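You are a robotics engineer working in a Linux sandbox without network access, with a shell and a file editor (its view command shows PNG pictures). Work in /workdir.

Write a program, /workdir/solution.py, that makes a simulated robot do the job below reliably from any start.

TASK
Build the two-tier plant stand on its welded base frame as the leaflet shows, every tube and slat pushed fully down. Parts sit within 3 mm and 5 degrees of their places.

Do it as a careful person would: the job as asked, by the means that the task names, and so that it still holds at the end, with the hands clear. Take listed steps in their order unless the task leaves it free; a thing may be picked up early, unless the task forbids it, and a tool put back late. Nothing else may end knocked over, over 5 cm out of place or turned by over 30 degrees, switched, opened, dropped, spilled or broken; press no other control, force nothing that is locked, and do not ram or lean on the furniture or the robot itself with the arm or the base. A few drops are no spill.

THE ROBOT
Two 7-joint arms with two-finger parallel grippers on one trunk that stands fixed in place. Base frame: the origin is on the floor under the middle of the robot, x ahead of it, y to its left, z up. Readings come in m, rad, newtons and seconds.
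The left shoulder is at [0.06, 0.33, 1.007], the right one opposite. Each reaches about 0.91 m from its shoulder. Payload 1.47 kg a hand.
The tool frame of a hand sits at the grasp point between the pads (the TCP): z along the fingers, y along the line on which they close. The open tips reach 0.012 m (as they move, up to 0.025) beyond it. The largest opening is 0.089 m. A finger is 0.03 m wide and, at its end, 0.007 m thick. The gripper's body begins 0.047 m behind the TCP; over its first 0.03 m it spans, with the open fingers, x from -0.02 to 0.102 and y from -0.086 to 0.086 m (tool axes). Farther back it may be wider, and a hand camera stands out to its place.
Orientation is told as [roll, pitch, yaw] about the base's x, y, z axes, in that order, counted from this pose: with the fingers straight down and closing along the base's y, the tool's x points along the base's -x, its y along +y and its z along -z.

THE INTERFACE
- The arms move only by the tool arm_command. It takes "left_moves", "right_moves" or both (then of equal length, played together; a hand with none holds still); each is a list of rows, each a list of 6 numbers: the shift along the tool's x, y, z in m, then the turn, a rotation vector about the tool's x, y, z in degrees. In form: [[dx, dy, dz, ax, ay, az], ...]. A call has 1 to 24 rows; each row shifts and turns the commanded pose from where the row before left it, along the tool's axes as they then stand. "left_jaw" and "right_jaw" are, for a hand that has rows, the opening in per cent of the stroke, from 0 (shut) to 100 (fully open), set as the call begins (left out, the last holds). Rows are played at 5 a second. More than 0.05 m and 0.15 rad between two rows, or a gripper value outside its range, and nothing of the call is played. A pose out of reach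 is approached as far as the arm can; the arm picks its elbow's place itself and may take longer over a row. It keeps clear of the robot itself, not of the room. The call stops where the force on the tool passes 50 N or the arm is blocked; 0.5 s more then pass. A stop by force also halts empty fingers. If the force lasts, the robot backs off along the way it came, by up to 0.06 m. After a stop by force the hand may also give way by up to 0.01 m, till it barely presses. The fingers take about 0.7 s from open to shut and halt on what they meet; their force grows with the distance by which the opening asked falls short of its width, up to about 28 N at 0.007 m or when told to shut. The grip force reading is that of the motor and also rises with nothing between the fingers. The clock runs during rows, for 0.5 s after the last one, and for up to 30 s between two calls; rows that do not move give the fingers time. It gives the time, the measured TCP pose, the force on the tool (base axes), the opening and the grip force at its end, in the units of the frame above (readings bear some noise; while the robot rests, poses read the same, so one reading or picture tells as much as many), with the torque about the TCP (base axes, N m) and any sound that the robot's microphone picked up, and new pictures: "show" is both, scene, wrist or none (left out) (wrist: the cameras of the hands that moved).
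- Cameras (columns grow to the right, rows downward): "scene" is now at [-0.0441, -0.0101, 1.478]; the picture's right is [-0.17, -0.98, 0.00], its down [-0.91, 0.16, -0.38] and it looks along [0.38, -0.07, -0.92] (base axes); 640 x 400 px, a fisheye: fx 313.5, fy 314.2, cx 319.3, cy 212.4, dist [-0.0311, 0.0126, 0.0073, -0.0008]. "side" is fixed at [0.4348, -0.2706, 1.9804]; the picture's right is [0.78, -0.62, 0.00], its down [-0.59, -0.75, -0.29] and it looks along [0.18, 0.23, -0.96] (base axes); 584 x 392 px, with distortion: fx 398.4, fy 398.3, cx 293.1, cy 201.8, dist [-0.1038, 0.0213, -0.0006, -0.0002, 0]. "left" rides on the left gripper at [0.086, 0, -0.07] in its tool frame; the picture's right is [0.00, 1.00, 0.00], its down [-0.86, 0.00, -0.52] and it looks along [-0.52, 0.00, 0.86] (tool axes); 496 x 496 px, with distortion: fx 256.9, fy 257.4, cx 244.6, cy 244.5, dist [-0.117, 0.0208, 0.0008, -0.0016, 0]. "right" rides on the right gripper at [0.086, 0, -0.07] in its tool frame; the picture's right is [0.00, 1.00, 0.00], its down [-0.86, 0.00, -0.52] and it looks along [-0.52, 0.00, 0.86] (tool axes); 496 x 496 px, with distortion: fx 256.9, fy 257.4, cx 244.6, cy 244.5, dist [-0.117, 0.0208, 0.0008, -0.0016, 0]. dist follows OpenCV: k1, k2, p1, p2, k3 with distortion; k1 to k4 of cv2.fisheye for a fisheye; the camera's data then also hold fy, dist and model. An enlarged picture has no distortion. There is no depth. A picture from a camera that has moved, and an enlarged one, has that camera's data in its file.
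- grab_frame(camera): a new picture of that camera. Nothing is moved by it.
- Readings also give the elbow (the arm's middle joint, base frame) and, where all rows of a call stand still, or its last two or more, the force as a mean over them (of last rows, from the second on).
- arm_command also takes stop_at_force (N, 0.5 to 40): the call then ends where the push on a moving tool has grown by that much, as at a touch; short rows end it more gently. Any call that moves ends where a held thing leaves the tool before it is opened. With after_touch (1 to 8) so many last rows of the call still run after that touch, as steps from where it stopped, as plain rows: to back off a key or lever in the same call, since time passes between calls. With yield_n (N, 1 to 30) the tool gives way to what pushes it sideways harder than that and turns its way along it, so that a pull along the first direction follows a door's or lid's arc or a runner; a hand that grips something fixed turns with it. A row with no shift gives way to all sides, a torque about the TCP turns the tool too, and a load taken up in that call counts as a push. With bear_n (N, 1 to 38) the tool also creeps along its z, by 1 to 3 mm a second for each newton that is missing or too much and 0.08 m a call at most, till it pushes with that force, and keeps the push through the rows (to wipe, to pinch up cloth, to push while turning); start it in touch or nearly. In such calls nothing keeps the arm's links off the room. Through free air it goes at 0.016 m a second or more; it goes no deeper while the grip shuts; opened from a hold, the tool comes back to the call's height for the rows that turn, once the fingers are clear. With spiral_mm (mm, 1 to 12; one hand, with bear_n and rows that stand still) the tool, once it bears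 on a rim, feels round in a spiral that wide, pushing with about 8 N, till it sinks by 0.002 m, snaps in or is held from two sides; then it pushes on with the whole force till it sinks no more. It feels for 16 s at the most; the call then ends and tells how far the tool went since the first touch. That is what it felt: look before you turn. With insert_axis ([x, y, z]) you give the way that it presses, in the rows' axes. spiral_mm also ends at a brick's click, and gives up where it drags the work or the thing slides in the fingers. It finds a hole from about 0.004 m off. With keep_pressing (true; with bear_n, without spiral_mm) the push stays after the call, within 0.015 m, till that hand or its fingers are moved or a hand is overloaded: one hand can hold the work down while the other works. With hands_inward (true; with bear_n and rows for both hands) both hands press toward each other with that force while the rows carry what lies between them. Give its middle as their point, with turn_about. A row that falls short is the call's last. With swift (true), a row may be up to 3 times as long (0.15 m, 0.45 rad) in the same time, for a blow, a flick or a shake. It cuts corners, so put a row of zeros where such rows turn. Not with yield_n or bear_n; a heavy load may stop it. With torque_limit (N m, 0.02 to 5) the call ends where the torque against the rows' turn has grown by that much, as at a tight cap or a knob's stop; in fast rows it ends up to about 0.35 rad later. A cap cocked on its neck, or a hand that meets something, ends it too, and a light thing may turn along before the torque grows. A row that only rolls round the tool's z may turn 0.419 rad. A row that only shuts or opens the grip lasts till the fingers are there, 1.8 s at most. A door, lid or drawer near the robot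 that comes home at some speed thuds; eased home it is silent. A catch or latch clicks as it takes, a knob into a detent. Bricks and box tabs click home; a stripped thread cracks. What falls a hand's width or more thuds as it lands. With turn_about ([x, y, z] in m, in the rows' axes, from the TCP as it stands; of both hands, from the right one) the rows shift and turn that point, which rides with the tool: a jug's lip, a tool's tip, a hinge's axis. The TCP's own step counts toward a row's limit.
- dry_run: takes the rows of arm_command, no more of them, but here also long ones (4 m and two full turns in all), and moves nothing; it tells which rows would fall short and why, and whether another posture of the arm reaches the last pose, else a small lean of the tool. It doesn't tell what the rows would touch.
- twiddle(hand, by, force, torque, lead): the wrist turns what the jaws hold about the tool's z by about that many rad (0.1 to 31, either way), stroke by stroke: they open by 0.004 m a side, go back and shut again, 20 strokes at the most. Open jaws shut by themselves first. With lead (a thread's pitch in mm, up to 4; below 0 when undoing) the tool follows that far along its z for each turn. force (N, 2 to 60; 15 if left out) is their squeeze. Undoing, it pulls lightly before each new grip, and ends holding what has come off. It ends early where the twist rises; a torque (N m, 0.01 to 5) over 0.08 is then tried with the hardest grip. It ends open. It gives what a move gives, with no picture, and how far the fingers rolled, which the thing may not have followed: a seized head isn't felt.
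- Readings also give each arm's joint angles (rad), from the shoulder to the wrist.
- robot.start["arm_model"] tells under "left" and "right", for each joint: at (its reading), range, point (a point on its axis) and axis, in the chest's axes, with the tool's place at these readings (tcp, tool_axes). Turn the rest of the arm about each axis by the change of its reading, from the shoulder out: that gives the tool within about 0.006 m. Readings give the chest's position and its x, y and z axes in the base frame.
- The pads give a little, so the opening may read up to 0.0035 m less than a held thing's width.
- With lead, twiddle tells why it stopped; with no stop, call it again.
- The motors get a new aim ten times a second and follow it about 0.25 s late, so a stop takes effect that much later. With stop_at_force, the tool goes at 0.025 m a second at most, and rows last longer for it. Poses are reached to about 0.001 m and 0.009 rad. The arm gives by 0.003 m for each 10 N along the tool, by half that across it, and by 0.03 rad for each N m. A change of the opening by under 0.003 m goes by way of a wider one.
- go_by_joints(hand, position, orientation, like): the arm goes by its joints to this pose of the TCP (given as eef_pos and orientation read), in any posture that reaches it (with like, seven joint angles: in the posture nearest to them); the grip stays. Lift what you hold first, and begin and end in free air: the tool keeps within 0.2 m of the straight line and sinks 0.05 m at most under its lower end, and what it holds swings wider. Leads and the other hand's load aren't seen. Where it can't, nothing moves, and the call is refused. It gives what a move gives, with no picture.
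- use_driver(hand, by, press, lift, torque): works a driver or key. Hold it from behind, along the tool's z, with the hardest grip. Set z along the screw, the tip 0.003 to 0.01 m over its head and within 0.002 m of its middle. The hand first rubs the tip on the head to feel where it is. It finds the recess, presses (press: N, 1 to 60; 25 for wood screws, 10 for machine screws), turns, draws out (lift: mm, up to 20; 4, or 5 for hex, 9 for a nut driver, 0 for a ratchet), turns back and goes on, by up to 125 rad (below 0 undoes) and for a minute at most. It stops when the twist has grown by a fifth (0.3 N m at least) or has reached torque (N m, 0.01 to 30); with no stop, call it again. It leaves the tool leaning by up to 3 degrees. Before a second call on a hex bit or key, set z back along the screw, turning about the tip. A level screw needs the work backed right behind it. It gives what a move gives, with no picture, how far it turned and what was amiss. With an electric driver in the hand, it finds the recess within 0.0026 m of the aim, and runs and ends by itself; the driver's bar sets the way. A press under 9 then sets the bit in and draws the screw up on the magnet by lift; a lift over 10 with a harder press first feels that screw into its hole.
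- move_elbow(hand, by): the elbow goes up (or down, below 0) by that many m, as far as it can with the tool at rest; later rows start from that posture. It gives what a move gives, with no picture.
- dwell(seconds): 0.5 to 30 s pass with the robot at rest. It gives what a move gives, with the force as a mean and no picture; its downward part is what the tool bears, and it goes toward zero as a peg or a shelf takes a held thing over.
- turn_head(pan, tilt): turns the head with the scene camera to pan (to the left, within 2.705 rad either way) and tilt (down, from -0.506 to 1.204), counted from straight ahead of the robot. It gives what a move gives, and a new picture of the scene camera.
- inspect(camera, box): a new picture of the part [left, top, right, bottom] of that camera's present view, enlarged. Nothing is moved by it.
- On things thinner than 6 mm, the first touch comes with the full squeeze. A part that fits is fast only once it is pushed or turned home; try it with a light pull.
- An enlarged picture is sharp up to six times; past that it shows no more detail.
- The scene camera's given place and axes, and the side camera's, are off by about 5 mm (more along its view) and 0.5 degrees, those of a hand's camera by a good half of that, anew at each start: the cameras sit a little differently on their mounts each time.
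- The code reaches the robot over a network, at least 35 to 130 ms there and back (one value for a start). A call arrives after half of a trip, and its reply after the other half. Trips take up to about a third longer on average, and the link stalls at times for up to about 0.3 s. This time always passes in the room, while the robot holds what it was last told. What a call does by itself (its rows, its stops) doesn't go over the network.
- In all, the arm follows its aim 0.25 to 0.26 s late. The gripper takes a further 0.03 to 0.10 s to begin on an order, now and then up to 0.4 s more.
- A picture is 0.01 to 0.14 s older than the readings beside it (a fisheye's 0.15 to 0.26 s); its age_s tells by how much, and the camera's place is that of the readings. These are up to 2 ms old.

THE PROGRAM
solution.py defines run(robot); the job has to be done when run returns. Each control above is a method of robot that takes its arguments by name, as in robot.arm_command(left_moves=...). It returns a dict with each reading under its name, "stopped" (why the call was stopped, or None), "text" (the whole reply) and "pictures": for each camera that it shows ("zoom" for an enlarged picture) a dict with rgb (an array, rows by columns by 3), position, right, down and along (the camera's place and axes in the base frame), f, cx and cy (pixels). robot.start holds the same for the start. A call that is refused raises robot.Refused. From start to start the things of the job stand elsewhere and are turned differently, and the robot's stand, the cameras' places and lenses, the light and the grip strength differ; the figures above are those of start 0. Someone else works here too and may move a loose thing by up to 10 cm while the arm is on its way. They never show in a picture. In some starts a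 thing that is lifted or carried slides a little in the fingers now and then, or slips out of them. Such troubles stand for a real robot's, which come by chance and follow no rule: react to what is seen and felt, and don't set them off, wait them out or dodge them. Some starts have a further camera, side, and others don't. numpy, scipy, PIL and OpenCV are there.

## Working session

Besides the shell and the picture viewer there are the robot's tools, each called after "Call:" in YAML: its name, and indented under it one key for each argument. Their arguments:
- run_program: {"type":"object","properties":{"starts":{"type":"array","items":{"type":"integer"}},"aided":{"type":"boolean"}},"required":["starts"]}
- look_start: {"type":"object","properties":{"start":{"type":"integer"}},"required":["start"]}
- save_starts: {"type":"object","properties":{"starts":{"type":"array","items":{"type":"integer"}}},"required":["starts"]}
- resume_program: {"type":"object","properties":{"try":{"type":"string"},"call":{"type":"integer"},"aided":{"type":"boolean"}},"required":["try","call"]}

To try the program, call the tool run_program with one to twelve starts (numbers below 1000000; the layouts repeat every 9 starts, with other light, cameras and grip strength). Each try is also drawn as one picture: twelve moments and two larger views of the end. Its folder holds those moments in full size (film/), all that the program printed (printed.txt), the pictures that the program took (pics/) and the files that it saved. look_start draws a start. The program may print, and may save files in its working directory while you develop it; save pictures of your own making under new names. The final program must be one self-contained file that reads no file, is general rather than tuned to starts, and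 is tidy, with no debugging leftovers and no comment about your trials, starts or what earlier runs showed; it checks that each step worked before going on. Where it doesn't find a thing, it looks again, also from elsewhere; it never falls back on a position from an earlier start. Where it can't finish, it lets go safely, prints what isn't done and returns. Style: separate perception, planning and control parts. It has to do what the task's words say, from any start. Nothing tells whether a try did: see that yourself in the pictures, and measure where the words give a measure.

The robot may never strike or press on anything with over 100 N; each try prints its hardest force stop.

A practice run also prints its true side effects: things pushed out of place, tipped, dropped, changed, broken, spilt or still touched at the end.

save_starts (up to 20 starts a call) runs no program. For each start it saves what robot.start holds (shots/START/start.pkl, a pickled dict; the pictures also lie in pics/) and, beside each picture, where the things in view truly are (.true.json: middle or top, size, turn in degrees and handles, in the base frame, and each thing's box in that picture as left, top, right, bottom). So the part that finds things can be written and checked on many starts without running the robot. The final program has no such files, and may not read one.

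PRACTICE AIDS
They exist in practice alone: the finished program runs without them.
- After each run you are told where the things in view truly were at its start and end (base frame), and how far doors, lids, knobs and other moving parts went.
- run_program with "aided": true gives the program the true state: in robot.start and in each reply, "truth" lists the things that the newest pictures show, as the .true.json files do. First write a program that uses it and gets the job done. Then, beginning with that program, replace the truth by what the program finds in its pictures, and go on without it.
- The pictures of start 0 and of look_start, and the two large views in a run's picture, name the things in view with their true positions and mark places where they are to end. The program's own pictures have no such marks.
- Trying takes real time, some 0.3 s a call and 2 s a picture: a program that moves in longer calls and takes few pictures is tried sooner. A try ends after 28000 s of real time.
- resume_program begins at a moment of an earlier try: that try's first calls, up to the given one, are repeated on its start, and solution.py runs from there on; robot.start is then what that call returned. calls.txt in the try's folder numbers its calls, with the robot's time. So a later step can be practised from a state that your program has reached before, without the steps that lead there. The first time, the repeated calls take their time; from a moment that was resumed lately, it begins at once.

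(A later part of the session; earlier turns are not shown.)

```bash
cd /workdir && sed -n 258,310p src/b_perception.py
```

```text
        return None
    arm_noise = np.diag([0.0004] * 3 + [0.002] * 3) ** 2
    weights = [np.linalg.inv(np.linalg.cholesky(found.covariance + arm_noise)) for _, found in fits]

    def unpack(numbers):
        return dict(zip(HANDS, numbers[:12].reshape(2, 6))), scene.frame.pose @ motion(np.r_[numbers[12:15], 0, 0, numbers[15]])

    def misfit(numbers):
        mounts, frame = unpack(numbers)
        parts = [mount / ([0.003] * 3 + [0.005] * 3) for mount in mounts.values()]
        for (view, found), weight in zip(fits, weights):
            seen = view.stated @ motion(mounts[view.hand]) @ inverse(view.pose) @ found.pose
            parts.append(weight @ np.r_[seen[:3, 3] - frame[:3, 3], twist_of(seen @ inverse(frame))[3:]])
        return np.concatenate(parts)

    return unpack(least_squares(misfit, np.zeros(16), x_scale=0.001, loss="soft_l1", f_scale=2).x)


# ----------------------------------------------------------------------------------------------------------- searching

class Hull:
    """The space over the table that looks like a material in every view, though no known body explains it."""

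    CELL = 0.004

    def __init__(self, material, views, scene, known):
        self.corner = np.array([WORK_FRONT, -WORK_SIDE, scene.height - 0.02])
        size = np.ceil(np.array([WORK_BACK - WORK_FRONT, 2 * WORK_SIDE, 0.23]) / self.CELL).astype(int)
        self.cells = np.zeros(size, np.float32)
        maps = [self.votes(material, view, known) for view in views]
        plane = np.indices(size[:2]).reshape(2, -1).T
        for level in range(1, size[2] - 1):
            points = self.corner + np.c_[plane, np.full(len(plane), level)] * self.CELL
            least, voters = np.ones(len(points)), np.zeros(len(points))
            for view, (vote, depth) in zip(views, maps):
                alive = np.flatnonzero(least > 0)
                pixels = view.project(points[alive])
                shown = view.contains(pixels)
                alive, (column, row) = alive[shown], np.rint(pixels[shown] / 2).astype(int).T
                counts = (vote[row, column] >= 0) & (np.linalg.norm(points[alive] - view.eye, axis=1) < depth[row, column])
                alive = alive[counts]
                least[alive] = np.minimum(least[alive], vote[row, column][counts])
                voters[alive] += 1
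            self.cells[1:-1, 1:-1, level] = (least * np.minimum(voters / 2, 1)).reshape(size[:2])[1:-1, 1:-1]

    @staticmethod
    def votes(material, view, known):
        """At half size: each pixel's vote for the material (below zero for none), and how far its ray is free."""
        side = view.size // 2
        pixels = np.indices((side, side)).reshape(2, -1).T[:, ::-1] * 2.0
        depth, seen = (a.reshape(side, side) for a in cast(view.eye, view.rays(pixels), known + [view.gripper]))
        rival = PAINT if material == WOOD else WOOD
        vote, like_rival = view.likeness(material)[::2, ::2], view.likeness(rival)[::2, ::2]
```

```bash
cd /workdir && cat src/c_planning.py
```

```text
# ======================================================================================================================
# Planning
# ======================================================================================================================

class Kinematics:
    """The joints of one arm, from the model that the robot gives."""

    EASY = np.array([0, 0.6, 0, 1.6, 0, 0.6, 0])
    WEIGHTS = np.array([1, 1, 1, 1, 1, 1, 0.3])
    HAND_LENGTH, WRIST_OFFSET, ARM_LENGTH = 0.247, 0.076, 0.649
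    ELBOW_ROOM, WRIST_ROOM = 0.15, 0.06

    def __init__(self, start, hand):
        model = start["arm_model"][hand]
        chest = shift(*start["chest position"])
        chest[:3, :3] = np.array(start["chest axes"]).T
        tool = shift(*model["tcp"])
        tool[:3, :3] = np.array(model["tool_axes"]).T
        self.tool = chest @ tool
        self.zero, self.limits = np.array(model["at"]), np.array(model["range"]).T + [[0.12], [-0.12]]
        self.points = apply(chest, np.array(model["point"]))
        self.axes = unit(np.array(model["axis"]) @ chest[:3, :3].T)

    def forward(self, joints):
        """The tool's pose, and a point on each joint's axis with that axis."""
        pose, points, axes = np.eye(4), np.empty((7, 3)), np.empty((7, 3))
        for i, angle in enumerate(joints - self.zero):
            points[i], axes[i] = apply(pose, self.points[i]), pose[:3, :3] @ self.axes[i]
            step = np.eye(4)
            step[:3, :3] = cv2.Rodrigues(self.axes[i] * angle)[0]
            step[:3, 3] = self.points[i] - step[:3, :3] @ self.points[i]
            pose = pose @ step
        return pose @ self.tool, points, axes

    def slack(self, tools):
        """How much nearer the shoulder the wrist can be than at full stretch, for one tool pose or many."""
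        fingers = tools[..., :3, 2]
        reach = tools[..., :3, 3] - self.HAND_LENGTH * fingers - self.points[0]
        along = (reach * fingers).sum(-1)
        across = np.sqrt(np.maximum((reach * reach).sum(-1) - along ** 2, 0))
        return self.ARM_LENGTH - np.hypot(along, across - self.WRIST_OFFSET)

    def step(self, goal, joints, drift=np.zeros(7)):
        """The change of the joints toward the goal that is nearest to the drift, and the error that it starts from."""
        pose, points, axes = self.forward(joints)
        error = np.r_[goal[:3, 3] - pose[:3, 3], 0.2 * cv2.Rodrigues(goal[:3, :3] @ pose[:3, :3].T)[0].ravel()]
        jacobian = np.r_[np.cross(axes, pose[:3, 3] - points).T, 0.2 * axes.T]
        change = jacobian.T @ np.linalg.solve(jacobian @ jacobian.T + 1e-4 * np.eye(6), error - jacobian @ drift)
        return change + drift, np.linalg.norm(error)

    def descend(self, goal, joints):
        """Joint angles that reach the goal, found from the given ones and drawn toward an easy posture, or None."""
        for rounds_left in range(70, -1, -1):
            change, error = self.step(goal, joints, (self.EASY - joints) * self.WEIGHTS * 0.15 * (rounds_left > 20))
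            joints = np.clip(joints + change * min(1, 0.35 / (np.abs(change).max() + 1e-9)), *self.limits)
        return joints if error < 0.001 else None

    def postures(self, goal):
        """Easy postures for the goal that keep the arm off the walls."""
        wrists = ((0, 0.6, 0), (0, 0.6, 2.4), (0, 0.6, -2.4), (1.4, 1, 0), (-1.4, 1, 0), (0, -0.8, 0))
        for wrist in wrists if self.slack(goal) > 0.003 else []:
            joints = self.descend(goal, np.r_[self.EASY[:4], wrist])
            if joints is not None and np.abs(joints - self.EASY)[[0, 2]].max() < 1.5 and self.has_room(joints, []):
                yield joints

    def posture(self, goal):
        return next(self.postures(goal), None)

    def can_follow(self, joints, poses, bodies):
        """Whether straight moves through the poses keep the arm smoothly within its range and clear of the bodies.
        In such moves the robot turns its joints as little as it can."""
        for start, goal in zip(poses, poses[1:]):
            distance, angle = gap(start, goal)
            for share in np.linspace(0, 1, 2 + int(max(distance / 0.01, angle / 0.04)))[1:]:
                change, error = self.step(between(start, goal, share), joints)
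                joints = joints + change
                if (error > 0.02 or np.abs(change).max() > 0.35 or (np.clip(joints, *self.limits) != joints).any()
                        or not self.has_room(joints, bodies)):
                    return False
        return True

    def has_room(self, joints, bodies):
        """Whether the arm, from the elbow to the wrist, keeps off the walls and the bodies."""
        points = self.forward(joints)[1]
        spine = np.r_[np.linspace(points[3], points[4], 8), np.linspace(points[4], points[6], 3)]
        return ((np.abs(spine[:, 1]) < WORK_SIDE - np.linspace(self.ELBOW_ROOM, self.WRIST_ROOM, len(spine))).all()
                and distances(spine, bodies).min() > self.WRIST_ROOM)


class Relief:
    """The height that a thing must keep over each place of the table to stay a margin away from everything."""

    CELL, CORNER, SIZE = 0.005, np.array([0.0, -0.8]), np.array([260, 320])

    def __init__(self, scene, margin, *left_out):
        tops = maximum_filter(self.tops(scene.bodies(*left_out)), 2 * round(margin / self.CELL) + 1)
        self.heights = np.maximum(tops + margin, self.tops([scene.bounds()]))

    def tops(self, bodies):
        places = self.CORNER + np.indices(self.SIZE).reshape(2, -1).T * self.CELL
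        eye = np.array([0.7, 0, 1000])
        depth = cast(eye, np.c_[places, np.zeros(len(places))] - eye, bodies)[0]
        return eye[2] * (1 - np.minimum(depth, 1)).reshape(self.SIZE)

    def shortfall(self, points):
        """How much higher each set of points would have to be."""
        index = np.clip(np.rint((points[..., :2] - self.CORNER) / self.CELL).astype(int), 0, self.SIZE - 1)
        return (self.heights[index[..., 0], index[..., 1]] - points[..., 2]).max(-1)


Grasp = namedtuple("Grasp", "pose width cost")
Target = namedtuple("Target", "pose slot cost")
Access = namedtuple("Access", "tool opening way")
Move = namedtuple("Move", "hand part grasp pick target")
Drag = namedtuple("Drag", "hand part tool way")
Leg = namedtuple("Leg", "goal posture")

BUILDING_DISTANCE = 0.655  # of the frame's middle from the robot


@cache
def gripper_points(opening, give=0.0):
    """Points on the gripper at an opening, and the room that each should keep."""
    points = surface_points(gripper_shape(opening), 0.006)
    return points, np.interp(points[:, 2], [-0.11, -0.03, 0], [0.008, 0.004, 0.0005]) - give


@cache
def grasps(shape):
    """The ways to grip a part across its length, as tool poses in the part's frame."""
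    pad = np.array(list(product(np.linspace(-FINGER_HALF_WIDTH, FINGER_HALF_WIDTH, 16), [0],
                                np.linspace(-0.02, FINGER_REACH, 24))))
    if shape is TUBE:
        leans, offsets, usual = (-60, -68, -30, -22, -15, 0, 15, 30), (0.036, 0.02, 0), -60
    else:
        leans, offsets, usual = (30, 20, 38, 10, 45, 0, 55, -15, -30), (0, 0.02, -0.02, 0.045, -0.045, 0.07, -0.07), 30
    found = []
    for lean, offset, overlap, roll in product(leans, offsets, (0.007, -0.002, -0.007), (0, 90, 180, 270)):
        width, height = 2 * shape.half[[1, 2] if roll % 180 == 0 else [2, 1]]
        tool = hand_pose((0, 0, 0), 0, lean)
        tool[2, 3] = -height / 2 - overlap - apply(tool, pad)[:, 2].min()
        touching = apply(tool, pad)
        tool[0, 3] = offset - touching[np.abs(touching[:, 2]) < height / 2, 0].mean()
        tool = turn(X, roll) @ tool
        room = distances(apply(tool, gripper_points(round(width + 0.005, 4))[0]), [Body(shape, np.eye(4))]).min()
        cost = abs(lean - usual) / 40 + abs(offset - offsets[0]) / 0.03 + np.interp(overlap, [-0.007, -0.002, 0], [2.5, 0.3, 0])
        if room > 0.002:
            found += [Grasp(half @ tool, round(width, 4), cost) for half in HALF_TURNS]
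    return found


def is_clear(tools, points, margins, bodies):
    """Whether points that ride with the tool keep their margins from the bodies at all these tool poses."""
    for tool in tools:
        placed = apply(tool, points)
        centre, radius = (placed.max(0) + placed.min(0)) / 2, np.linalg.norm(np.ptp(placed, axis=0)) / 2
        for body in bodies:
            beyond = np.abs(apply(inverse(body.pose), centre) - body.shape.boxes[:, :3]) - body.shape.boxes[:, 3:6]
            near = body.shape.boxes[np.linalg.norm(np.maximum(beyond, 0), axis=1) < radius + np.max(margins)]
            if len(near) and (distances(placed, [Body(Shape("near", near), body.pose)]) < margins).any():
                return False
    return True


@contextmanager
def supposing(body, pose):
    """Lets a body be at another pose for a while."""
    now, body.pose = body.pose, pose
    try:
        yield
    finally:
        body.pose = now


def along(tool, way, lengths):
    return [shift(*(way * length)) @ tool for length in lengths]


class Planner:
    """Chooses hands, grasps and paths that are within reach and clear of everything known."""

    WAY_LENGTH = 0.06

    def __init__(self, start, scene):
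        self.scene = scene
        self.arms = {hand: Kinematics(start, hand) for hand in HANDS}

    def obstacles(self, *left_out):
        return self.scene.bodies(*left_out) + [self.scene.bounds()]

    def strain(self, hand, tools):
        """How awkward tool poses are for a hand; infinite where they plainly can't be taken."""
        slack = self.arms[hand].slack(tools)
        outward = SIDES[HANDS.index(hand)]
        corners = np.array([(0.102, 0, -0.047), (0, 0.05, -0.04), (0, -0.05, -0.04), (0, 0, FINGER_REACH)])
        lowest = (tools[..., 2, :3] @ corners.T).min(-1) + tools[..., 2, 3]
        cost = (np.maximum(0.04 - slack, 0) * 25 + np.maximum(tools[..., 2, 2] + 0.75, 0)
                + np.maximum(-tools[..., 0, 0], 0) + np.maximum(-tools[..., 2, 0], 0)
                + np.maximum(outward * tools[..., 1, 2], 0) + np.maximum(-outward * tools[..., 1, 3], 0) * 3)
        return np.where((slack > 0.012) & (tools[..., 2, 2] < 0.2) & (lowest > self.scene.height), cost, np.inf)

    def can_take(self, hand, tool):
        """Whether the arm has a posture for the tool pose that touches nothing."""
        joints = self.arms[hand].posture(tool)
        return joints is not None and self.arms[hand].has_room(joints, self.scene.bodies())

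    def access(self, hand, tool, width, obstacles, give=0.0):
        """The opening and the way by which the hand can come to a gripping pose and leave it, or None. The give is
        taken off the room that the gripper keeps."""
        closing = tool[:3, 1]
        ways = ([unit(Z - closing[2] * closing)] if abs(closing[2]) < 0.8 else []) + [-tool[:3, 2]]
        if not is_clear([tool], *gripper_points(round(width + 0.005, 4), give), obstacles):
            return None
        for way, extra in product(ways, (0.016, 0.01, 0.005)):
            opening = round(width + extra, 4)
            path = along(tool, way, np.linspace(0, self.WAY_LENGTH, 6))
            if is_clear(path, *gripper_points(opening, give), obstacles) and self.arms[hand].slack(path[-1]) > 0.005:
                return Access(tool, opening, way) if self.can_take(hand, tool) else None
        return None

    def pick(self, hand, part, grasp):
        """The Access for taking a part with a grasp and lifting it, or None."""
        obstacles = self.obstacles(part)
        tool = part.pose @ grasp.pose
        access = self.access(hand, tool, grasp.width, obstacles)
        if access and is_clear(along(tool, Z, (0.02, 0.04)), *gripper_points(grasp.width), obstacles):
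            return access
        return None

    def place(self, hand, part, grasp, target, give=0.0):
        """The Access for setting a held part down on a target from above and letting it go, or None."""
        obstacles = self.obstacles(part)
        tool = target.pose @ grasp.pose
        lowering = along(tool, Z, (0.0, 0.02, 0.04))
        others = [other for other in self.scene.loose if other is not part]
        if (self.arms[hand].slack(lowering[-1]) > 0.005
                and is_clear(lowering, *gripper_points(grasp.width, give), obstacles)
                and is_clear(along(target.pose, Z, (0.0, 0.02)), part_points(part.shape), 0.002, others)
                and is_clear(along(target.pose, Z, (0.04, 0.08, 0.12)), part_points(part.shape), 0.002, obstacles)):
            return self.access(hand, tool, grasp.width, obstacles, give)
        return None

    def slot_targets(self, slots):
        return [Target(self.scene.frame.pose @ slot.pose @ symmetry, slot, 1.5 * rank)
                for rank, slot in enumerate(slots) for symmetry in slot.shape.symmetries]

    def best_move(self, parts, targets):
        """The easiest way to bring one of the parts to one of the targets with a single grasp, or None."""
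        options = grasps(parts[0].shape)
        poses, costs = np.array([grasp.pose for grasp in options]), np.array([grasp.cost for grasp in options])
        picking = np.array([[self.strain(hand, part.pose @ poses) + self.reluctance(part) for part in parts]
                            for hand in HANDS])
        placing = np.array([[self.strain(hand, target.pose @ poses) + target.cost for target in targets]
                            for hand in HANDS])
        total = picking[:, :, None] + placing[:, None] + costs
        picks, places = {}, {}
        for _ in range(2500):
            h, p, t, g = np.unravel_index(total.argmin(), total.shape)
            if np.isinf(total[h, p, t, g]):
                break
            hand, part = HANDS[h], parts[p]
            if (h, p, g) not in picks:
                picks[h, p, g] = self.pick(hand, part, options[g])
            if not picks[h, p, g]:
                total[h, p, :, g] = np.inf
            elif self.place(hand, part, options[g], targets[t]):
                return Move(hand, part, options[g], picks[h, p, g], targets[t])
            else:
                total[h, p, t, g] = np.inf
        return None

    def is_by_stand(self, part):
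        offset = np.abs(apply(inverse(self.scene.frame.pose), part.position))
        return offset[0] < CORNER_X + 0.17 and offset[1] < CORNER_Y + 0.06

    def reluctance(self, part):
        """Parts that lie on or by the stand go first, then the nearer ones."""
        return 2 * (abs(part.position[1]) + part.position[0]) - 8 * self.is_by_stand(part)

    def resting_places(self, part):
        """Free places on the table for a part, each as its pose at rest and the Targets that lead to that."""
        shape, scene = part.shape, self.scene
        attitudes = {SLAT: [np.eye(4)], TUBE: [turn(Y, -90), np.eye(4)], RAIL: [turn(X, a) for a in (0, 90, -90)]}[shape]
        spots = product((0.68, 0.62, 0.75), (0.24, -0.24, 0.3, -0.3, 0.37, -0.37, 0.44, -0.44), (0, 45, -45, 90))
        obstacles = self.obstacles(part)[1:]
        for (x, y, yaw), attitude in product(sorted(spots, key=lambda spot: (abs(spot[2]), abs(spot[1]))), attitudes):
            rest = lowered(Body(shape, shift(x, y) @ turn(Z, yaw) @ attitude), scene.height)
            on_table = apply(rest, part_points(shape))[:, 0].min() > scene.front + 0.04
            if on_table and is_clear([rest], part_points(shape), 0.03, obstacles):
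                tilts = (0, 45, -45) if shape is SLAT else (0,)
                poses = [(lowered(Body(shape, rest @ turn(X, tilt)), scene.height + 0.007 * (tilt != 0)), abs(tilt) / 15)
                         for tilt in tilts]
                yield rest, [Target(pose @ symmetry, None, cost) for pose, cost in poses for symmetry in shape.symmetries]

    def can_grip(self, part):
        options = grasps(part.shape)
        poses = part.pose @ np.array([grasp.pose for grasp in options])
        return any(self.pick(hand, part, options[g])
                   for hand in HANDS for g in np.flatnonzero(np.isfinite(self.strain(hand, poses))))

    def set_aside(self, part, slots=None):
        """A move that puts a part on a free place, from which one of the slots can be filled if any are given."""
        for rest, targets in islice(self.resting_places(part), 60 * self.can_grip(part)):
            move = self.best_move([part], targets)
            with supposing(part, rest):
                if move and (not slots or self.best_move([part], self.slot_targets(slots))):
                    return move
        return None

    def within_grasp(self, part, shifts):
        """For each of many level shifts of a part, whether a hand could grip it there from above."""
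        relief, found = Relief(self.scene, 0.005, part), np.zeros(len(shifts), bool)
        for grasp in grasps(part.shape):
            tool = part.pose @ grasp.pose
            if grasp.cost < 3 and tool[2, 2] < -0.5:
                tools = np.tile(tool, (len(shifts), 1, 1))
                tools[:, :3, 3] += shifts
                due = ~found & (np.minimum(*(self.strain(hand, tools) for hand in HANDS)) < 2)
                points = gripper_points(round(grasp.width + 0.005, 4))[0]
                points = apply(tool, points[points[:, 2] > -0.12][::3])
                found[due] = relief.shortfall(points + shifts[due, None]) < 0.005
        return found

    def leeway(self, part, shifts):
        """For each of many level shifts of a part, how far it would be from the other things on the table."""
        things, raised = self.obstacles(part)[1:], Body(part.shape, shift(z=0.002) @ part.pose)
        points = apply(raised.pose, np.random.default_rng(0).permutation(part_points(part.shape))[:120])
        middles = np.vstack([apply(thing.pose, thing.shape.boxes[:, :3]) for thing in things])
        room = np.r_[distances((points[:, None] + shifts).reshape(-1, 3), things),
                     distances((middles[:, None] - shifts).reshape(-1, 3), [raised]) - PIN[0] / 2]
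        return room.reshape(-1, len(shifts)).min(0)

    def drag_ways(self, part):
        """Straight shifts along the easiest ways by which a part can slide to where it can be gripped and moved;
        then along those to where it only seems to have more room."""
        cell, nearest = 0.01, apply(part.pose, part_points(part.shape))[:, 0].min()
        shifts = np.array(list(product(range(-25, 21), range(-35, 36), [0]))) * cell
        shifts = shifts[shifts[:, 0] >= min(self.scene.front + 0.02 - nearest, 0)]
        tree, origin, room = KDTree(shifts), np.linalg.norm(shifts, axis=1).argmin(), self.leeway(part, shifts)
        steps = tree.sparse_distance_matrix(tree, 1.5 * cell, output_type="coo_matrix")
        least = min(room[origin], 0) - 0.002
        tolls = np.where(room > least, np.interp(room, [0, 0.015], [2, 1]), 60)
        costs, before = dijkstra(steps.multiply(tolls), indices=origin, return_predecessors=True)
        handy = self.within_grasp(part, shifts) & (room > least)
        costs, goals, tried = np.where(handy, costs + 2 * (steps @ ~handy), np.inf), [], {origin}
        while len(goals) < 20 and np.isfinite(costs.min()):
            goals.append(costs.argmin())
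            costs[tree.query_ball_point(shifts[goals[-1]], 1.5 * cell)] = np.inf

        def is_sure(goal):
            with supposing(part, shift(*shifts[goal]) @ part.pose):
                return self.set_aside(part)

        for place in chain(filter(is_sure, goals), goals):
            while place not in tried:
                tried.add(place)
                if self.leeway(part, np.linspace(0, shifts[place], 40)).min() > least:
                    yield shifts[place]
                place = before[place]

    def drag(self, part):
        """A Drag for a part that can't be gripped where it lies, or None."""
        obstacles, tools = self.obstacles(part), []
        points, margins = gripper_points(0.0)
        for offset, heading, lean in product((0, 0.5, -0.5, 0.85, -0.85), range(0, 360, 30), (15, 30, 45, 60)):
            above = apply(part.pose, offset * part.shape.half[0] * X) + 0.3 * Z
            tool = hand_pose((0, 0, 0), heading, lean)
            tip = apply(tool, np.array([-FINGER_HALF_WIDTH, 0, FINGER_REACH]))
            tools.append((abs(offset) * 2, shift(*(above - cast(above, -Z[None], [part])[0] * Z - tip)) @ tool))
        options = sorted(((cost + self.strain(hand, tool), hand, tool) for cost, tool in tools for hand in HANDS),
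                         key=lambda option: option[0])
        options = [(hand, tool) for cost, hand, tool in options if np.isfinite(cost)
                   and is_clear(along(tool, Z, (0, 0.02, 0.04)), points, margins, obstacles)
                   and is_clear([tool], points, margins - 0.004, [part])]
        options = list(islice((option for option in options if self.can_take(*option)), 40))
        for way in self.drag_ways(part) if options else []:
            for hand, tool in options:
                path = along(tool, way, np.linspace(1, 0, 2 + int(np.linalg.norm(way) / 0.015)))
                if (np.isfinite(self.strain(hand, path[0])) and is_clear(path, points, margins, obstacles)
                        and self.can_take(hand, path[0])):
                    return Drag(hand, part, tool, way)
        return None

    def blockers(self, part):
        """The loose parts next to a part, nearest first, if it could be moved once they were gone."""
        points = apply(part.pose, part_points(part.shape))
        gaps = {other: distances(points, [other]).min() for other in self.scene.loose if other is not part}
        near = sorted((other for other in gaps if gaps[other] < 0.07), key=gaps.get)
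        with ExitStack() as stack:
            for other in near:
                stack.enter_context(supposing(other, shift(z=-1) @ other.pose))
            return near if near and self.set_aside(part) else []

    def moves(self, slots):
        """What may be done toward filling one of the slots, the most direct first: to take a part there; to put one
        down where that can be done from; to free one; to clear the stand's surroundings; to shift one at all. Parts
        on or by the stand come first, while there is most room."""
        parts = sorted((part for part in self.scene.loose if part.shape is slots[0].shape), key=self.reluctance)
        for choice in filter(None, ([part for part in parts if self.is_by_stand(part)], parts)):
            yield self.best_move(choice, self.slot_targets(slots))
            yield from (self.set_aside(part, slots) for part in choice[:2])
            stuck = [part for part in choice if not self.set_aside(part)]
            yield from (self.set_aside(other) for part in stuck for other in self.blockers(part))
            yield from map(self.drag, stuck)
        for other in self.scene.loose:
            if parts and other not in parts and self.is_by_stand(other):
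                yield self.set_aside(other) or self.drag(other)
        yield from map(self.set_aside, parts)

    def next_move(self, slots):
        """The first Move or Drag that turns out possible, or None."""
        return next(filter(None, self.moves(slots)), None)

    def arch(self, hand, way, points, relief):
        """The poses of a way, raised until the points that ride with the tool pass over everything, as far as the
        arm can reach; and a cost, which is less for a low and short way that keeps from the table's edge."""
        steps = np.array([between(a, b, share) for a, b in pairwise(way) for share in np.linspace(0, 1, 25)])
        level, floor = steps[:, :3, 3] * [1, 1, 0], min(way[0][2, 3], way[-1][2, 3])
        needed = max(relief.shortfall(points @ steps[:, :3, :3].transpose(0, 2, 1) + level[:, None]).max(), floor)
        lengths = np.linalg.norm(np.diff(level, axis=0), axis=1) + 1e-6
        exposure = np.average(np.maximum(self.scene.front + 0.14 - level[1:, 0], 0), weights=lengths)
        for height in np.linspace(min(needed, max(floor, self.scene.height + 0.4)), floor, 16):
            poses = [shift(z=height - pose[2, 3]) @ pose for pose in way]
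            poses[0], poses[-1] = (max(poses[end], way[end], key=lambda pose: pose[2, 3]) for end in (0, -1))
            if min(self.arms[hand].slack(poses[end]) for end in (0, -1)) > 0.003:
                break
        return poses, 4 * needed + 20 * max(needed - height, 0) + lengths.sum() + 2 * exposure + 0.01 * len(way)

    def ways(self, hand, joints, start, goal, points, bends):
        """Poses through which the tool may go over to the goal: on the best of the bent ways, straight, or turning
        as it would if all joints turned evenly."""
        arm, relief, direct = self.arms[hand], Relief(self.scene, 0.015), [start, goal]
        bent = []
        for bend in bends:
            lengths = [np.linalg.norm(pose[:2, 3] - bend) + 1e-6 for pose in direct]
            middle = between(start, goal, lengths[0] / sum(lengths))
            bent.append([start, shift(*(bend - middle[:2, 3])) @ middle, goal])
        yield min((self.arch(hand, way, points, relief) for way in [direct] + bent), key=lambda arch: arch[1])[0]
        yield self.arch(hand, direct, points, relief)[0]
        shares = (0.2, 0.4, 0.6, 0.8)
        for posture in arm.postures(goal):
            swung = [arm.forward(joints + share * (posture - joints))[0] for share in shares]
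            offsets = [between(start, goal, share)[:3, 3] - pose[:3, 3] for share, pose in zip(shares, swung)]
            for straightness in (1, 0.5, 0):
                middle = [shift(*(straightness * offset)) @ pose for offset, pose in zip(offsets, swung)]
                poses = self.arch(hand, [start, *middle, goal], points, relief)[0]
                if all(relief.shortfall(apply(pose, points)) < 0.005 for pose in poses):
                    yield poses

    def route(self, hand, joints, start, goal, opening, load=None):
        """The Legs that lead up, over and down to the goal. An empty hand swings over into an easy posture; a load,
        posed in the tool's frame, is carried in straight moves where the arm can make them."""
        arm, points, bends = self.arms[hand], gripper_points(round(opening, 2))[0], []
        posture = arm.posture(goal)
        if load:
            points = np.r_[points, apply(load.pose, part_points(load.shape))][::2]
            bends = np.array(list(product(np.arange(0.58, 0.76, 0.025), np.arange(-0.36, 0.37, 0.04))))
        if load or posture is None or np.abs(posture - joints).max() < 0.5:
            for poses in self.ways(hand, joints, start, goal, points, bends):
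                if arm.can_follow(joints, [start, *poses, goal], self.scene.bodies()):
                    return [Leg(pose, None) for pose in [*poses, goal]]
        up, over = self.arch(hand, [start, goal], points, Relief(self.scene, 0.06))[0]
        return [Leg(up, None), Leg(over, posture), Leg(goal, None)]

    def inspection_pose(self, hand, tool, part):
        """A tool pose near the given one at which a held upright hangs over bare table and shows its lower end."""
        things = self.scene.bodies()[1:]
        offsets = sorted(product(np.arange(-0.06, 0.07, 0.015), repeat=2),
                         key=lambda offset: np.hypot(*offset) + max(self.scene.front + 0.1 - part.position[0] - offset[0], 0))
        for offset in offsets:
            moved = shift(*offset, 0)
            eye, foot = apply(moved @ tool, np.array([0.086, 0, -0.07])), apply(moved, part.position - TUBE.half[0] * Z)
            behind = foot + (foot - eye) * (self.scene.height - foot[2]) / (foot[2] - eye[2])
            if (behind[0] > self.scene.front + 0.03 and distances(np.linspace(foot, behind, 5), things).min() > 0.022
                    and self.arms[hand].slack(moved @ tool) > 0.008
                    and is_clear([moved @ tool], *gripper_points(BAR), things)):
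                return moved @ tool
        return tool

    def building_place(self):
        """The frame's pose for building, near enough for the hands to lie along the slats, and what is in the way."""
        now, options = self.scene.frame.pose, []
        points = apply(shift(z=0.001), part_points(FRAME))
        holder = self.scene.holder
        roomy = 0.0 if holder is None else np.sign(holder.position[1]) * min(abs(holder.position[1]) - 0.235, 0)
        for y in sorted(np.arange(-0.025, 0.026, 0.005), key=lambda y: abs(y - roomy)):
            goal = shift(BUILDING_DISTANCE, y, self.scene.height)
            path = [between(now, goal, share) for share in np.linspace(0.2, 1, 5)]
            options.append((goal, [body for body in self.scene.others()[1:] if not is_clear(path, points, 0.008, [body])]))
        return min(options, key=lambda option: len(option[1]))
```

```bash
cd /workdir && cat src/d_control.py src/e_job.py
```

```text
# ======================================================================================================================
# Control
# ======================================================================================================================

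class Setback(Exception):
    """Something didn't go as planned, and the scene has to be looked over."""

    def __init__(self, what, weight=1):
        super().__init__(what)
        self.weight = weight


class Arm:
    """Moves one arm and checks each reply."""

    FINGERS_DOWN = np.diag([-1.0, 1.0, -1.0])
    STILL = [0.0] * 6

    def __init__(self, robot, hand):
        self.robot, self.hand = robot, hand
        self.mount, self.grey = np.zeros(6), None
        self.held_width = None
        self.note(robot.start)

    def note(self, reply):
        """Takes the readings of a reply; whether the call ended at a touch that it was asked to feel for."""
        self.tool = shift(*reply[f"{self.hand}_eef_pos"])
        self.tool[:3, :3] = Rotation.from_euler("xyz", reply[f"{self.hand}_orientation"]).as_matrix() @ self.FINGERS_DOWN
        self.opening = reply[f"{self.hand}_grip_width"]
        self.joints, self.force = np.array(reply[f"{self.hand}_joint angles"]), np.array(reply[f"{self.hand}_force"])
        stopped = reply["stopped"] or ""
        if self.held_width and ("left the tool" in stopped or self.opening < self.held_width / 2):
            self.held_width = None
            raise Setback(f"the part slipped out of the {self.hand} hand")
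        if "blocked" in stopped or "passed its limit" in stopped:
            raise Setback(f"the {self.hand} arm was stopped: {stopped}")
        return bool(stopped)

    def command(self, rows, opening=None, **options):
        options[f"{self.hand}_moves"] = rows
        if opening is not None:
            options[f"{self.hand}_jaw"] = float(np.clip(100 * opening / STROKE, 0, 100))
        try:
            return self.robot.arm_command(**options)
        except self.robot.Refused as refusal:
            raise Setback(f"the {self.hand} arm refused a move: {refusal}") from None

    def move(self, goal, step=0.03, touch=None):
        """Goes straight to the goal, by so much a row; with a touch force, whether it ended at such a touch."""
        distance, angle = gap(self.tool, goal)
        count = int(max(distance / step, angle / 0.11)) + 1
        poses = [between(self.tool, goal, share) for share in np.linspace(0, 1, count + 1)]
        rows = [(twist_of(inverse(a) @ b) / [1, 1, 1, DEGREE, DEGREE, DEGREE]).tolist() for a, b in zip(poses, poses[1:])]
        options = {"stop_at_force": touch} if touch else {}
        return any(self.note(self.command(rows[first:first + 24], **options)) for first in range(0, count, 24))

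    def glide(self, goal, touch=6):
        """A short move close to things, which mustn't meet any."""
        if self.move(goal, 0.005, touch):
            raise Setback(f"the {self.hand} hand touched something on its way")

    def settle(self, goal):
        """Takes out what is left of the way to the goal."""
        for _ in range(2):
            distance, angle = gap(self.tool, goal)
            if distance < 0.0013 and angle < 0.01:
                return
            self.glide(goal)
        distance, angle = gap(self.tool, goal)
        if distance > 0.004 or angle > 0.04:
            raise Setback(f"the {self.hand} hand can't take its pose")

    def swing(self, goal, posture):
        """Goes to the goal by the joints, into the given posture; whether the robot took that on."""
        orientation = Rotation.from_matrix(goal[:3, :3] @ self.FINGERS_DOWN).as_euler("xyz")
        try:
            self.note(self.robot.go_by_joints(hand=self.hand, position=goal[:3, 3].tolist(),
                                              orientation=orientation.tolist(), like=posture.tolist()))
        except self.robot.Refused:
            return False
        return True

    def open(self, opening):
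        self.held_width = None
        self.note(self.command([self.STILL], opening))

    def grip(self, width):
        """Shuts the fingers on a part of that width."""
        self.note(self.command([self.STILL], 0))
        if not -0.004 < self.opening - width < 0.003:
            raise Setback(f"the {self.hand} hand shut to {self.opening * 1000:.0f} mm instead of {width * 1000:.0f} mm")
        self.held_width = width

    def push(self, goal, force):
        """Goes down slowly toward the goal, up to that force; whether something bore the push."""
        return self.move(goal, 0.003, touch=force) or self.force[2] > force / 3

    def feel_down(self, force):
        """Bears down and feels round until what the hand holds sinks in."""
        down = (-self.tool[2, :3]).tolist()
        self.note(self.command([self.STILL] * 3, bear_n=force, spiral_mm=5, insert_axis=down))

    def wipe(self, way, force):
        """Moves level by the way, bearing down all along."""
        count = int(np.linalg.norm(way) / 0.006) + 1
        row = [*(way @ self.tool[:3, :3] / count).tolist(), 0.0, 0.0, 0.0]
        self.note(self.command([self.STILL] * 2 + [row] * count, bear_n=force, insert_axis=(-self.tool[2, :3]).tolist()))

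    def look(self):
        reply = self.command([self.STILL] * 2, show="wrist")
        self.note(reply)
        picture = reply["pictures"][self.hand]
        if self.grey is None:
            self.grey = colour_cast(picture["rgb"])
        return View(self.hand, picture, self.tool, self.opening, self.mount, self.grey)


# ======================================================================================================================
# The job
# ======================================================================================================================

class Builder:
    """Works through the leaflet, and looks the table over after every setback."""

    PATIENCE = 20  # setbacks in a row, by their weight, without getting any further

    def __init__(self, robot):
        self.scene = Scene()
        self.planner = Planner(robot.start, self.scene)
        self.arms = {hand: Arm(robot, hand) for hand in HANDS}
        self.active = None
        self.surveys = 0

    # ---------------------------------------------------------------------------------------------------- getting about

    def over_table(self, hand, x, y, height, heading, lean):
        """A tool pose that is mirrored for the right hand."""
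        side = SIDES[HANDS.index(hand)]
        return hand_pose((x, side * y, self.scene.height + height), side * heading, lean)

    def waiting_pose(self, hand):
        return self.over_table(hand, 0.54, 0.37, 0.32, 0, 35)

    def use(self, hand):
        """The arm for the next piece of work, after the other one has made room."""
        if self.active not in (None, hand):
            self.travel(self.arms[self.active], self.waiting_pose(self.active))
        self.active = hand
        return self.arms[hand]

    def travel(self, arm, goal, load=None):
        """Goes up, over and down to the goal. A load is the held part, posed in the tool's frame."""
        for leg in self.planner.route(arm.hand, arm.joints, arm.tool, goal, arm.opening, load):
            distance, angle = gap(arm.tool, leg.goal)
            if leg.posture is not None and arm.swing(*leg):
                continue
            if leg.posture is not None and load:
                raise Setback(f"the {arm.hand} arm has no way to carry the {load.shape.name} there")
            if distance > 0.003 or angle > 0.02:
                arm.move(leg.goal)
        distance, angle = gap(arm.tool, goal)
        if distance > 0.02 or angle > 0.1:
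            raise Setback(f"the {arm.hand} hand fell short of its goal")

    def unfold(self):
        """Brings both hands from wherever they start to their waiting poses."""
        for hand in reversed(HANDS):
            arm, goal = self.arms[hand], self.waiting_pose(hand)
            if not arm.swing(goal, self.planner.arms[hand].posture(goal)):
                arm.move(goal)

    # ---------------------------------------------------------------------------------------------------------- looking

    def look_from(self, hand, poses):
        arm, views = self.use(hand), []
        for pose in poses:
            if self.planner.arms[hand].slack(pose) > 0.01:
                self.travel(arm, pose)
                if arm.opening > 0.002:
                    arm.open(0)
                views.append(arm.look())
        return views

    def overview(self):
        """Views of the whole table, from other places each time."""
        dx, dy = ((0, 0), (0.03, -0.04), (-0.03, 0.03), (0.04, 0.03), (-0.02, -0.05))[self.surveys % 5]
        spots = [(0.56, 0.33, 0.29, 0, 35), (0.7, 0.36, 0.26, 0, 25), (0.6, 0.12, 0.29, 0, 35)]
        if self.scene.seated:
            spots[2:] = [(0.72, 0.14, 0.28, -20, 30), (0.54, 0.08, 0.27, 0, 45)]
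        self.surveys += 1
        return [view for hand in sorted(HANDS, key=lambda hand: hand != self.active)
                for view in self.look_from(hand, [self.over_table(hand, x + dx, y + dy, *rest) for x, y, *rest in spots])]

    def first_look(self):
        """Finds the frame, and by it the table's height and the errors of the camera mounts; then the parts."""
        scene, views = self.scene, self.overview()
        pose = first_sight(views, scene)
        if pose is None:
            raise Setback("the base frame isn't to be seen")
        scene.frame = Body(FRAME, pose)
        x, y = pose[:2, 3]
        close = []
        for hand in sorted(HANDS, key=lambda hand: hand != self.active):
            side = SIDES[HANDS.index(hand)]
            close += self.look_from(hand, [self.over_table(hand, x + dx, side * y + dy, *rest) for dx, dy, *rest in
                                           ((-0.055, 0, 0.18, 0, 22), (-0.065, 0.07, 0.18, -90, 30), (-0.095, 0.02, 0.19, -20, 55))])
        calibration = calibrate(views + close, scene)
        if calibration is None:
            scene.frame = None
            raise Setback("the views of the base frame don't agree")
        mounts, scene.frame.pose = calibration
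        for view in views + close:
            view.remount(mounts[view.hand])
        for hand, arm in self.arms.items():
            arm.mount = mounts[hand]
        scene.height = scene.frame.position[2]
        scene.front = table_front(views, scene)
        take_stock(views, scene)

    def survey(self):
        """Looks the table over, and again from other places while a part is unaccounted for."""
        for _ in range(3):
            if not self.scene.frame:
                self.first_look()
            elif not take_stock(self.overview(), self.scene):
                raise Setback("the stand isn't to be seen")
            if all(self.scene.missing(shape) <= 0 for shape in PARTS):
                return

    def check_stand(self, view, spread):
        if update_stand([view], self.scene, self.scene.others(), spread).missed > REFUTED:
            raise Setback("the stand isn't where it should be")

    # ------------------------------------------------------------------------------------------------- moving the frame

    def bring_frame(self):
        """Draws the frame by its near bar to where the hands can lie along the slats."""
        scene = self.scene
        goal, in_the_way = self.planner.building_place()
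        for part in in_the_way:
            move = part in scene.loose and (self.planner.set_aside(part) or self.planner.drag(part))
            if move:
                return self.carry_out(move)
        arm, hold = self.use("left"), hand_pose((-CORNER_X, 0, 0.034), -90, 30)
        self.travel(arm, shift(z=0.09) @ scene.frame.pose @ hold)
        arm.open(0.04)
        self.check_stand(arm.look(), NUDGED)
        tool = scene.frame.pose @ hold
        arm.move(shift(z=0.04) @ tool)
        arm.settle(shift(z=0.04) @ tool)
        arm.glide(tool)
        arm.grip(BAR)
        self.check_stand(arm.look(), RESTING)
        grip = inverse(scene.frame.pose) @ arm.tool
        stuck = arm.move(goal @ grip, 0.005, touch=20)
        scene.frame.pose = levelled(arm.tool @ inverse(grip), scene.height)
        arm.open(0.04)
        arm.move(shift(z=0.09) @ arm.tool)
        self.check_stand(arm.look(), NUDGED)
        if stuck:
            raise Setback("the base frame is stuck")

    # ------------------------------------------------------------------------------------------------- handling a part

    def pick_up(self, arm, move):
        """Takes the part, with a close look before and after the grip; the part as posed in the tool's frame."""
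        scene, part, access = self.scene, move.part, move.pick
        self.travel(arm, along(access.tool, access.way, [Planner.WAY_LENGTH])[0])
        arm.open(access.opening)
        found = fit(part, [arm.look()], scene.bodies(part), RESTING)
        if found.missed > REFUTED or gap(found.pose, part.pose)[0] > 0.008:
            raise Setback(f"the {part.shape.name} isn't where it was")
        if found.quality > GOOD_FIT:
            part.pose = found.pose
        tool = part.pose @ move.grasp.pose
        near = along(tool, access.way, [0.035])[0]
        arm.glide(near)
        arm.settle(near)
        if arm.move(tool, 0.005, touch=5) and gap(arm.tool, tool)[0] > 0.004:
            raise Setback(f"the fingers met something beside the {part.shape.name}")
        arm.grip(move.grasp.width)
        scene.loose.remove(part)
        load = Body(part.shape, inverse(move.grasp.pose @ motion(twist_of(inverse(tool) @ arm.tool) * [1, 0, 1, 0, 1, 0])))
        if not self.check_load(arm, load, arm.look()):
            raise Setback(f"the {part.shape.name} isn't in the hand as it should be")
        if arm.move(shift(z=0.035) @ arm.tool, 0.005, touch=20):
            raise Setback(f"the {part.shape.name} is caught")
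        return load

    def check_load(self, arm, load, view):
        """Takes from the view how the part lies in the hand now; false if it isn't there to be seen."""
        found = fit_in_hand(Body(load.shape, arm.tool @ load.pose), view, self.scene)
        if found.missed < CONFIRMED and found.support > 12:
            load.pose = inverse(arm.tool) @ found.pose
        return found.missed < REFUTED

    def choose_target(self, arm, load, targets):
        """The first of the targets that the part can be brought to as it lies in the hand, with its Access."""
        grasp, part = Grasp(inverse(load.pose), round(arm.held_width, 4), 0), Body(load.shape, arm.tool @ load.pose)
        for target in targets:
            if np.isfinite(self.planner.strain(arm.hand, shift(z=0.004) @ target.pose @ grasp.pose)):
                access = (self.planner.place(arm.hand, part, grasp, target)
                          or self.planner.place(arm.hand, part, grasp, target, give=0.004))
                if access:
                    return target, access
        return None, None

    def seat(self, arm, load, target):
        """Lines the part up over its pins or plugs and pushes it down; whether it went home."""
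        scene, slot = self.scene, target.slot
        place = inverse(scene.frame.pose) @ target.pose

        def tool_at(height):
            return shift(z=height) @ scene.frame.pose @ place @ inverse(load.pose)

        def height_now():
            return arm.tool[2, 3] - tool_at(0)[2, 3]

        for attempt in range(3):
            hover = tool_at(slot.depth + 0.012)
            if load.shape is TUBE:
                hover = self.planner.inspection_pose(arm.hand, hover, Body(TUBE, hover @ load.pose))
            if attempt == 0:
                self.travel(arm, shift(z=0.015) @ hover, load)
            arm.move(hover, 0.005, touch=6)
            view = arm.look()
            if (not self.check_load(arm, load, view)
                    or update_stand([view], scene, scene.others() + [Body(load.shape, arm.tool @ load.pose)]).missed > REFUTED
                    or not self.choose_target(arm, load, [target._replace(pose=scene.frame.pose @ place)])[0]):
                return False
            if gap(arm.tool, tool_at(slot.depth + 0.012))[0] > 0.006:
                arm.move(tool_at(slot.depth + 0.012), 0.01)
            if not arm.move(tool_at(slot.depth + 0.004), 0.005, touch=6):
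                arm.settle(tool_at(slot.depth + 0.004))
            borne = arm.push(tool_at(-0.012), 12)
            if 0.004 < height_now() < slot.depth + 0.004:
                arm.feel_down(18)
            if borne and -0.008 < height_now() < 0.004:
                return True
            arm.move(shift(z=slot.depth + 0.012 - height_now()) @ arm.tool, 0.005)
        return False

    def let_go(self, arm, access):
        arm.open(min(access.opening, arm.held_width + 0.01))
        arm.move(along(arm.tool, access.way, [0.02])[0], 0.006)
        arm.move(along(arm.tool, access.way, [Planner.WAY_LENGTH - 0.01])[0], 0.02)

    def set_down(self, arm, load, targets):
        """Lays the held part on the first free place that suits the grip."""
        target, access = self.choose_target(arm, load, targets)
        if not target:
            raise Setback(f"there is no place to put the {load.shape.name}")
        self.travel(arm, shift(z=0.025) @ access.tool, load)
        arm.move(shift(z=-0.002) @ access.tool, 0.004, touch=5)
        self.let_go(arm, access)

    def draw_along(self, arm, drag):
        """Sets the shut fingertips on a part and draws it along."""
        self.travel(arm, shift(z=0.04) @ drag.tool)
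        arm.open(0)
        if arm.move(shift(z=-0.01) @ drag.tool, 0.005, touch=3):
            arm.wipe(drag.way, 6)
        arm.move(shift(z=0.03) @ arm.tool, 0.01)

    def carry_out(self, move):
        """Takes one part to the stand, or to a better place on the table."""
        scene, arm = self.scene, self.use(move.hand)
        if isinstance(move, Drag):
            self.draw_along(arm, move)
            raise Setback(f"the {move.part.shape.name} couldn't be gripped where it lay, and was drawn aside")
        load = self.pick_up(arm, move)
        if move.target.slot:
            targets = [move.target] + self.planner.slot_targets(scene.open_slots())
            target, access = self.choose_target(arm, load, targets)
            if target and self.seat(arm, load, target):
                self.let_go(arm, access)
                scene.seated.append(target.slot)
                view = arm.look()
                update_stand([view], scene, scene.others())
                found, error = misplacement(target.slot, [view], scene)
                if found.missed > REFUTED or (found.quality > GOOD_FIT and error > 0.009):
                    raise Setback(f"{target.slot.name} doesn't look seated")
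                return print(f"{target.slot.name} is in place")
        part = Body(load.shape, arm.tool @ load.pose)
        spare = (target for _, targets in self.planner.resting_places(part) for target in targets)
        self.set_down(arm, load, spare if move.target.slot else [move.target, *spare])
        raise Setback(f"the {load.shape.name} was put down, to be taken anew")

    # ---------------------------------------------------------------------------------------------------- the whole job

    def back_off(self):
        """Lowers whatever is still held until it rests, lets go, and takes the hand up."""
        if self.active:
            arm = self.arms[self.active]
            if arm.held_width:
                arm.move(shift(z=self.scene.height + 0.02 - arm.tool[2, 3]) @ arm.tool, 0.005, touch=5)
            if 0.002 < arm.opening < STROKE / 2:
                arm.open(arm.opening + 0.007)
            way = Z if abs(arm.tool[2, 1]) < 0.8 else -arm.tool[:3, 2]
            arm.move(along(arm.tool, way, [0.05])[0], 0.005, touch=15)

    def advance(self):
        """Does the next thing that is to be done."""
        scene, slots = self.scene, self.scene.open_slots()
        offset = scene.frame.position[:2] - (BUILDING_DISTANCE, 0)
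        if not scene.seated and (np.abs(offset) > (0.012, 0.035)).any():
            return self.bring_frame()
        move = self.planner.next_move(slots)
        if not move:
            raise Setback(f"no part is to be had for {slots[0].name}", weight=5)
        self.carry_out(move)

    def build(self):
        """Goes on until a last look shows the stand complete, or until setbacks keep it from getting any further."""
        setbacks, furthest = 0, 0
        self.unfold()
        while setbacks < self.PATIENCE:
            try:
                if setbacks:
                    self.back_off()
                self.survey()
                while self.scene.open_slots():
                    self.advance()
                self.survey()
                if not self.scene.open_slots():
                    return True
                raise Setback("the last look shows a part out of place")
            except Setback as setback:
                print(f"setback: {setback}")
                setbacks = setback.weight + (0 if len(self.scene.seated) > furthest else setbacks)
                furthest = max(furthest, len(self.scene.seated))
        return False

    def withdraw(self, done):
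        try:
            if not done:
                self.back_off()
            for hand, arm in self.arms.items():
                self.travel(arm, self.waiting_pose(hand))
        except Setback as setback:
            print(f"the hands may not be clear: {setback}")


def run(robot):
    builder = Builder(robot)
    done = builder.build()
    builder.withdraw(done)
    if done:
        print("the plant stand is built")
    else:
        print("not done:", ", ".join(slot.name for slot in SLOTS if slot not in builder.scene.seated) or "the last check")
```

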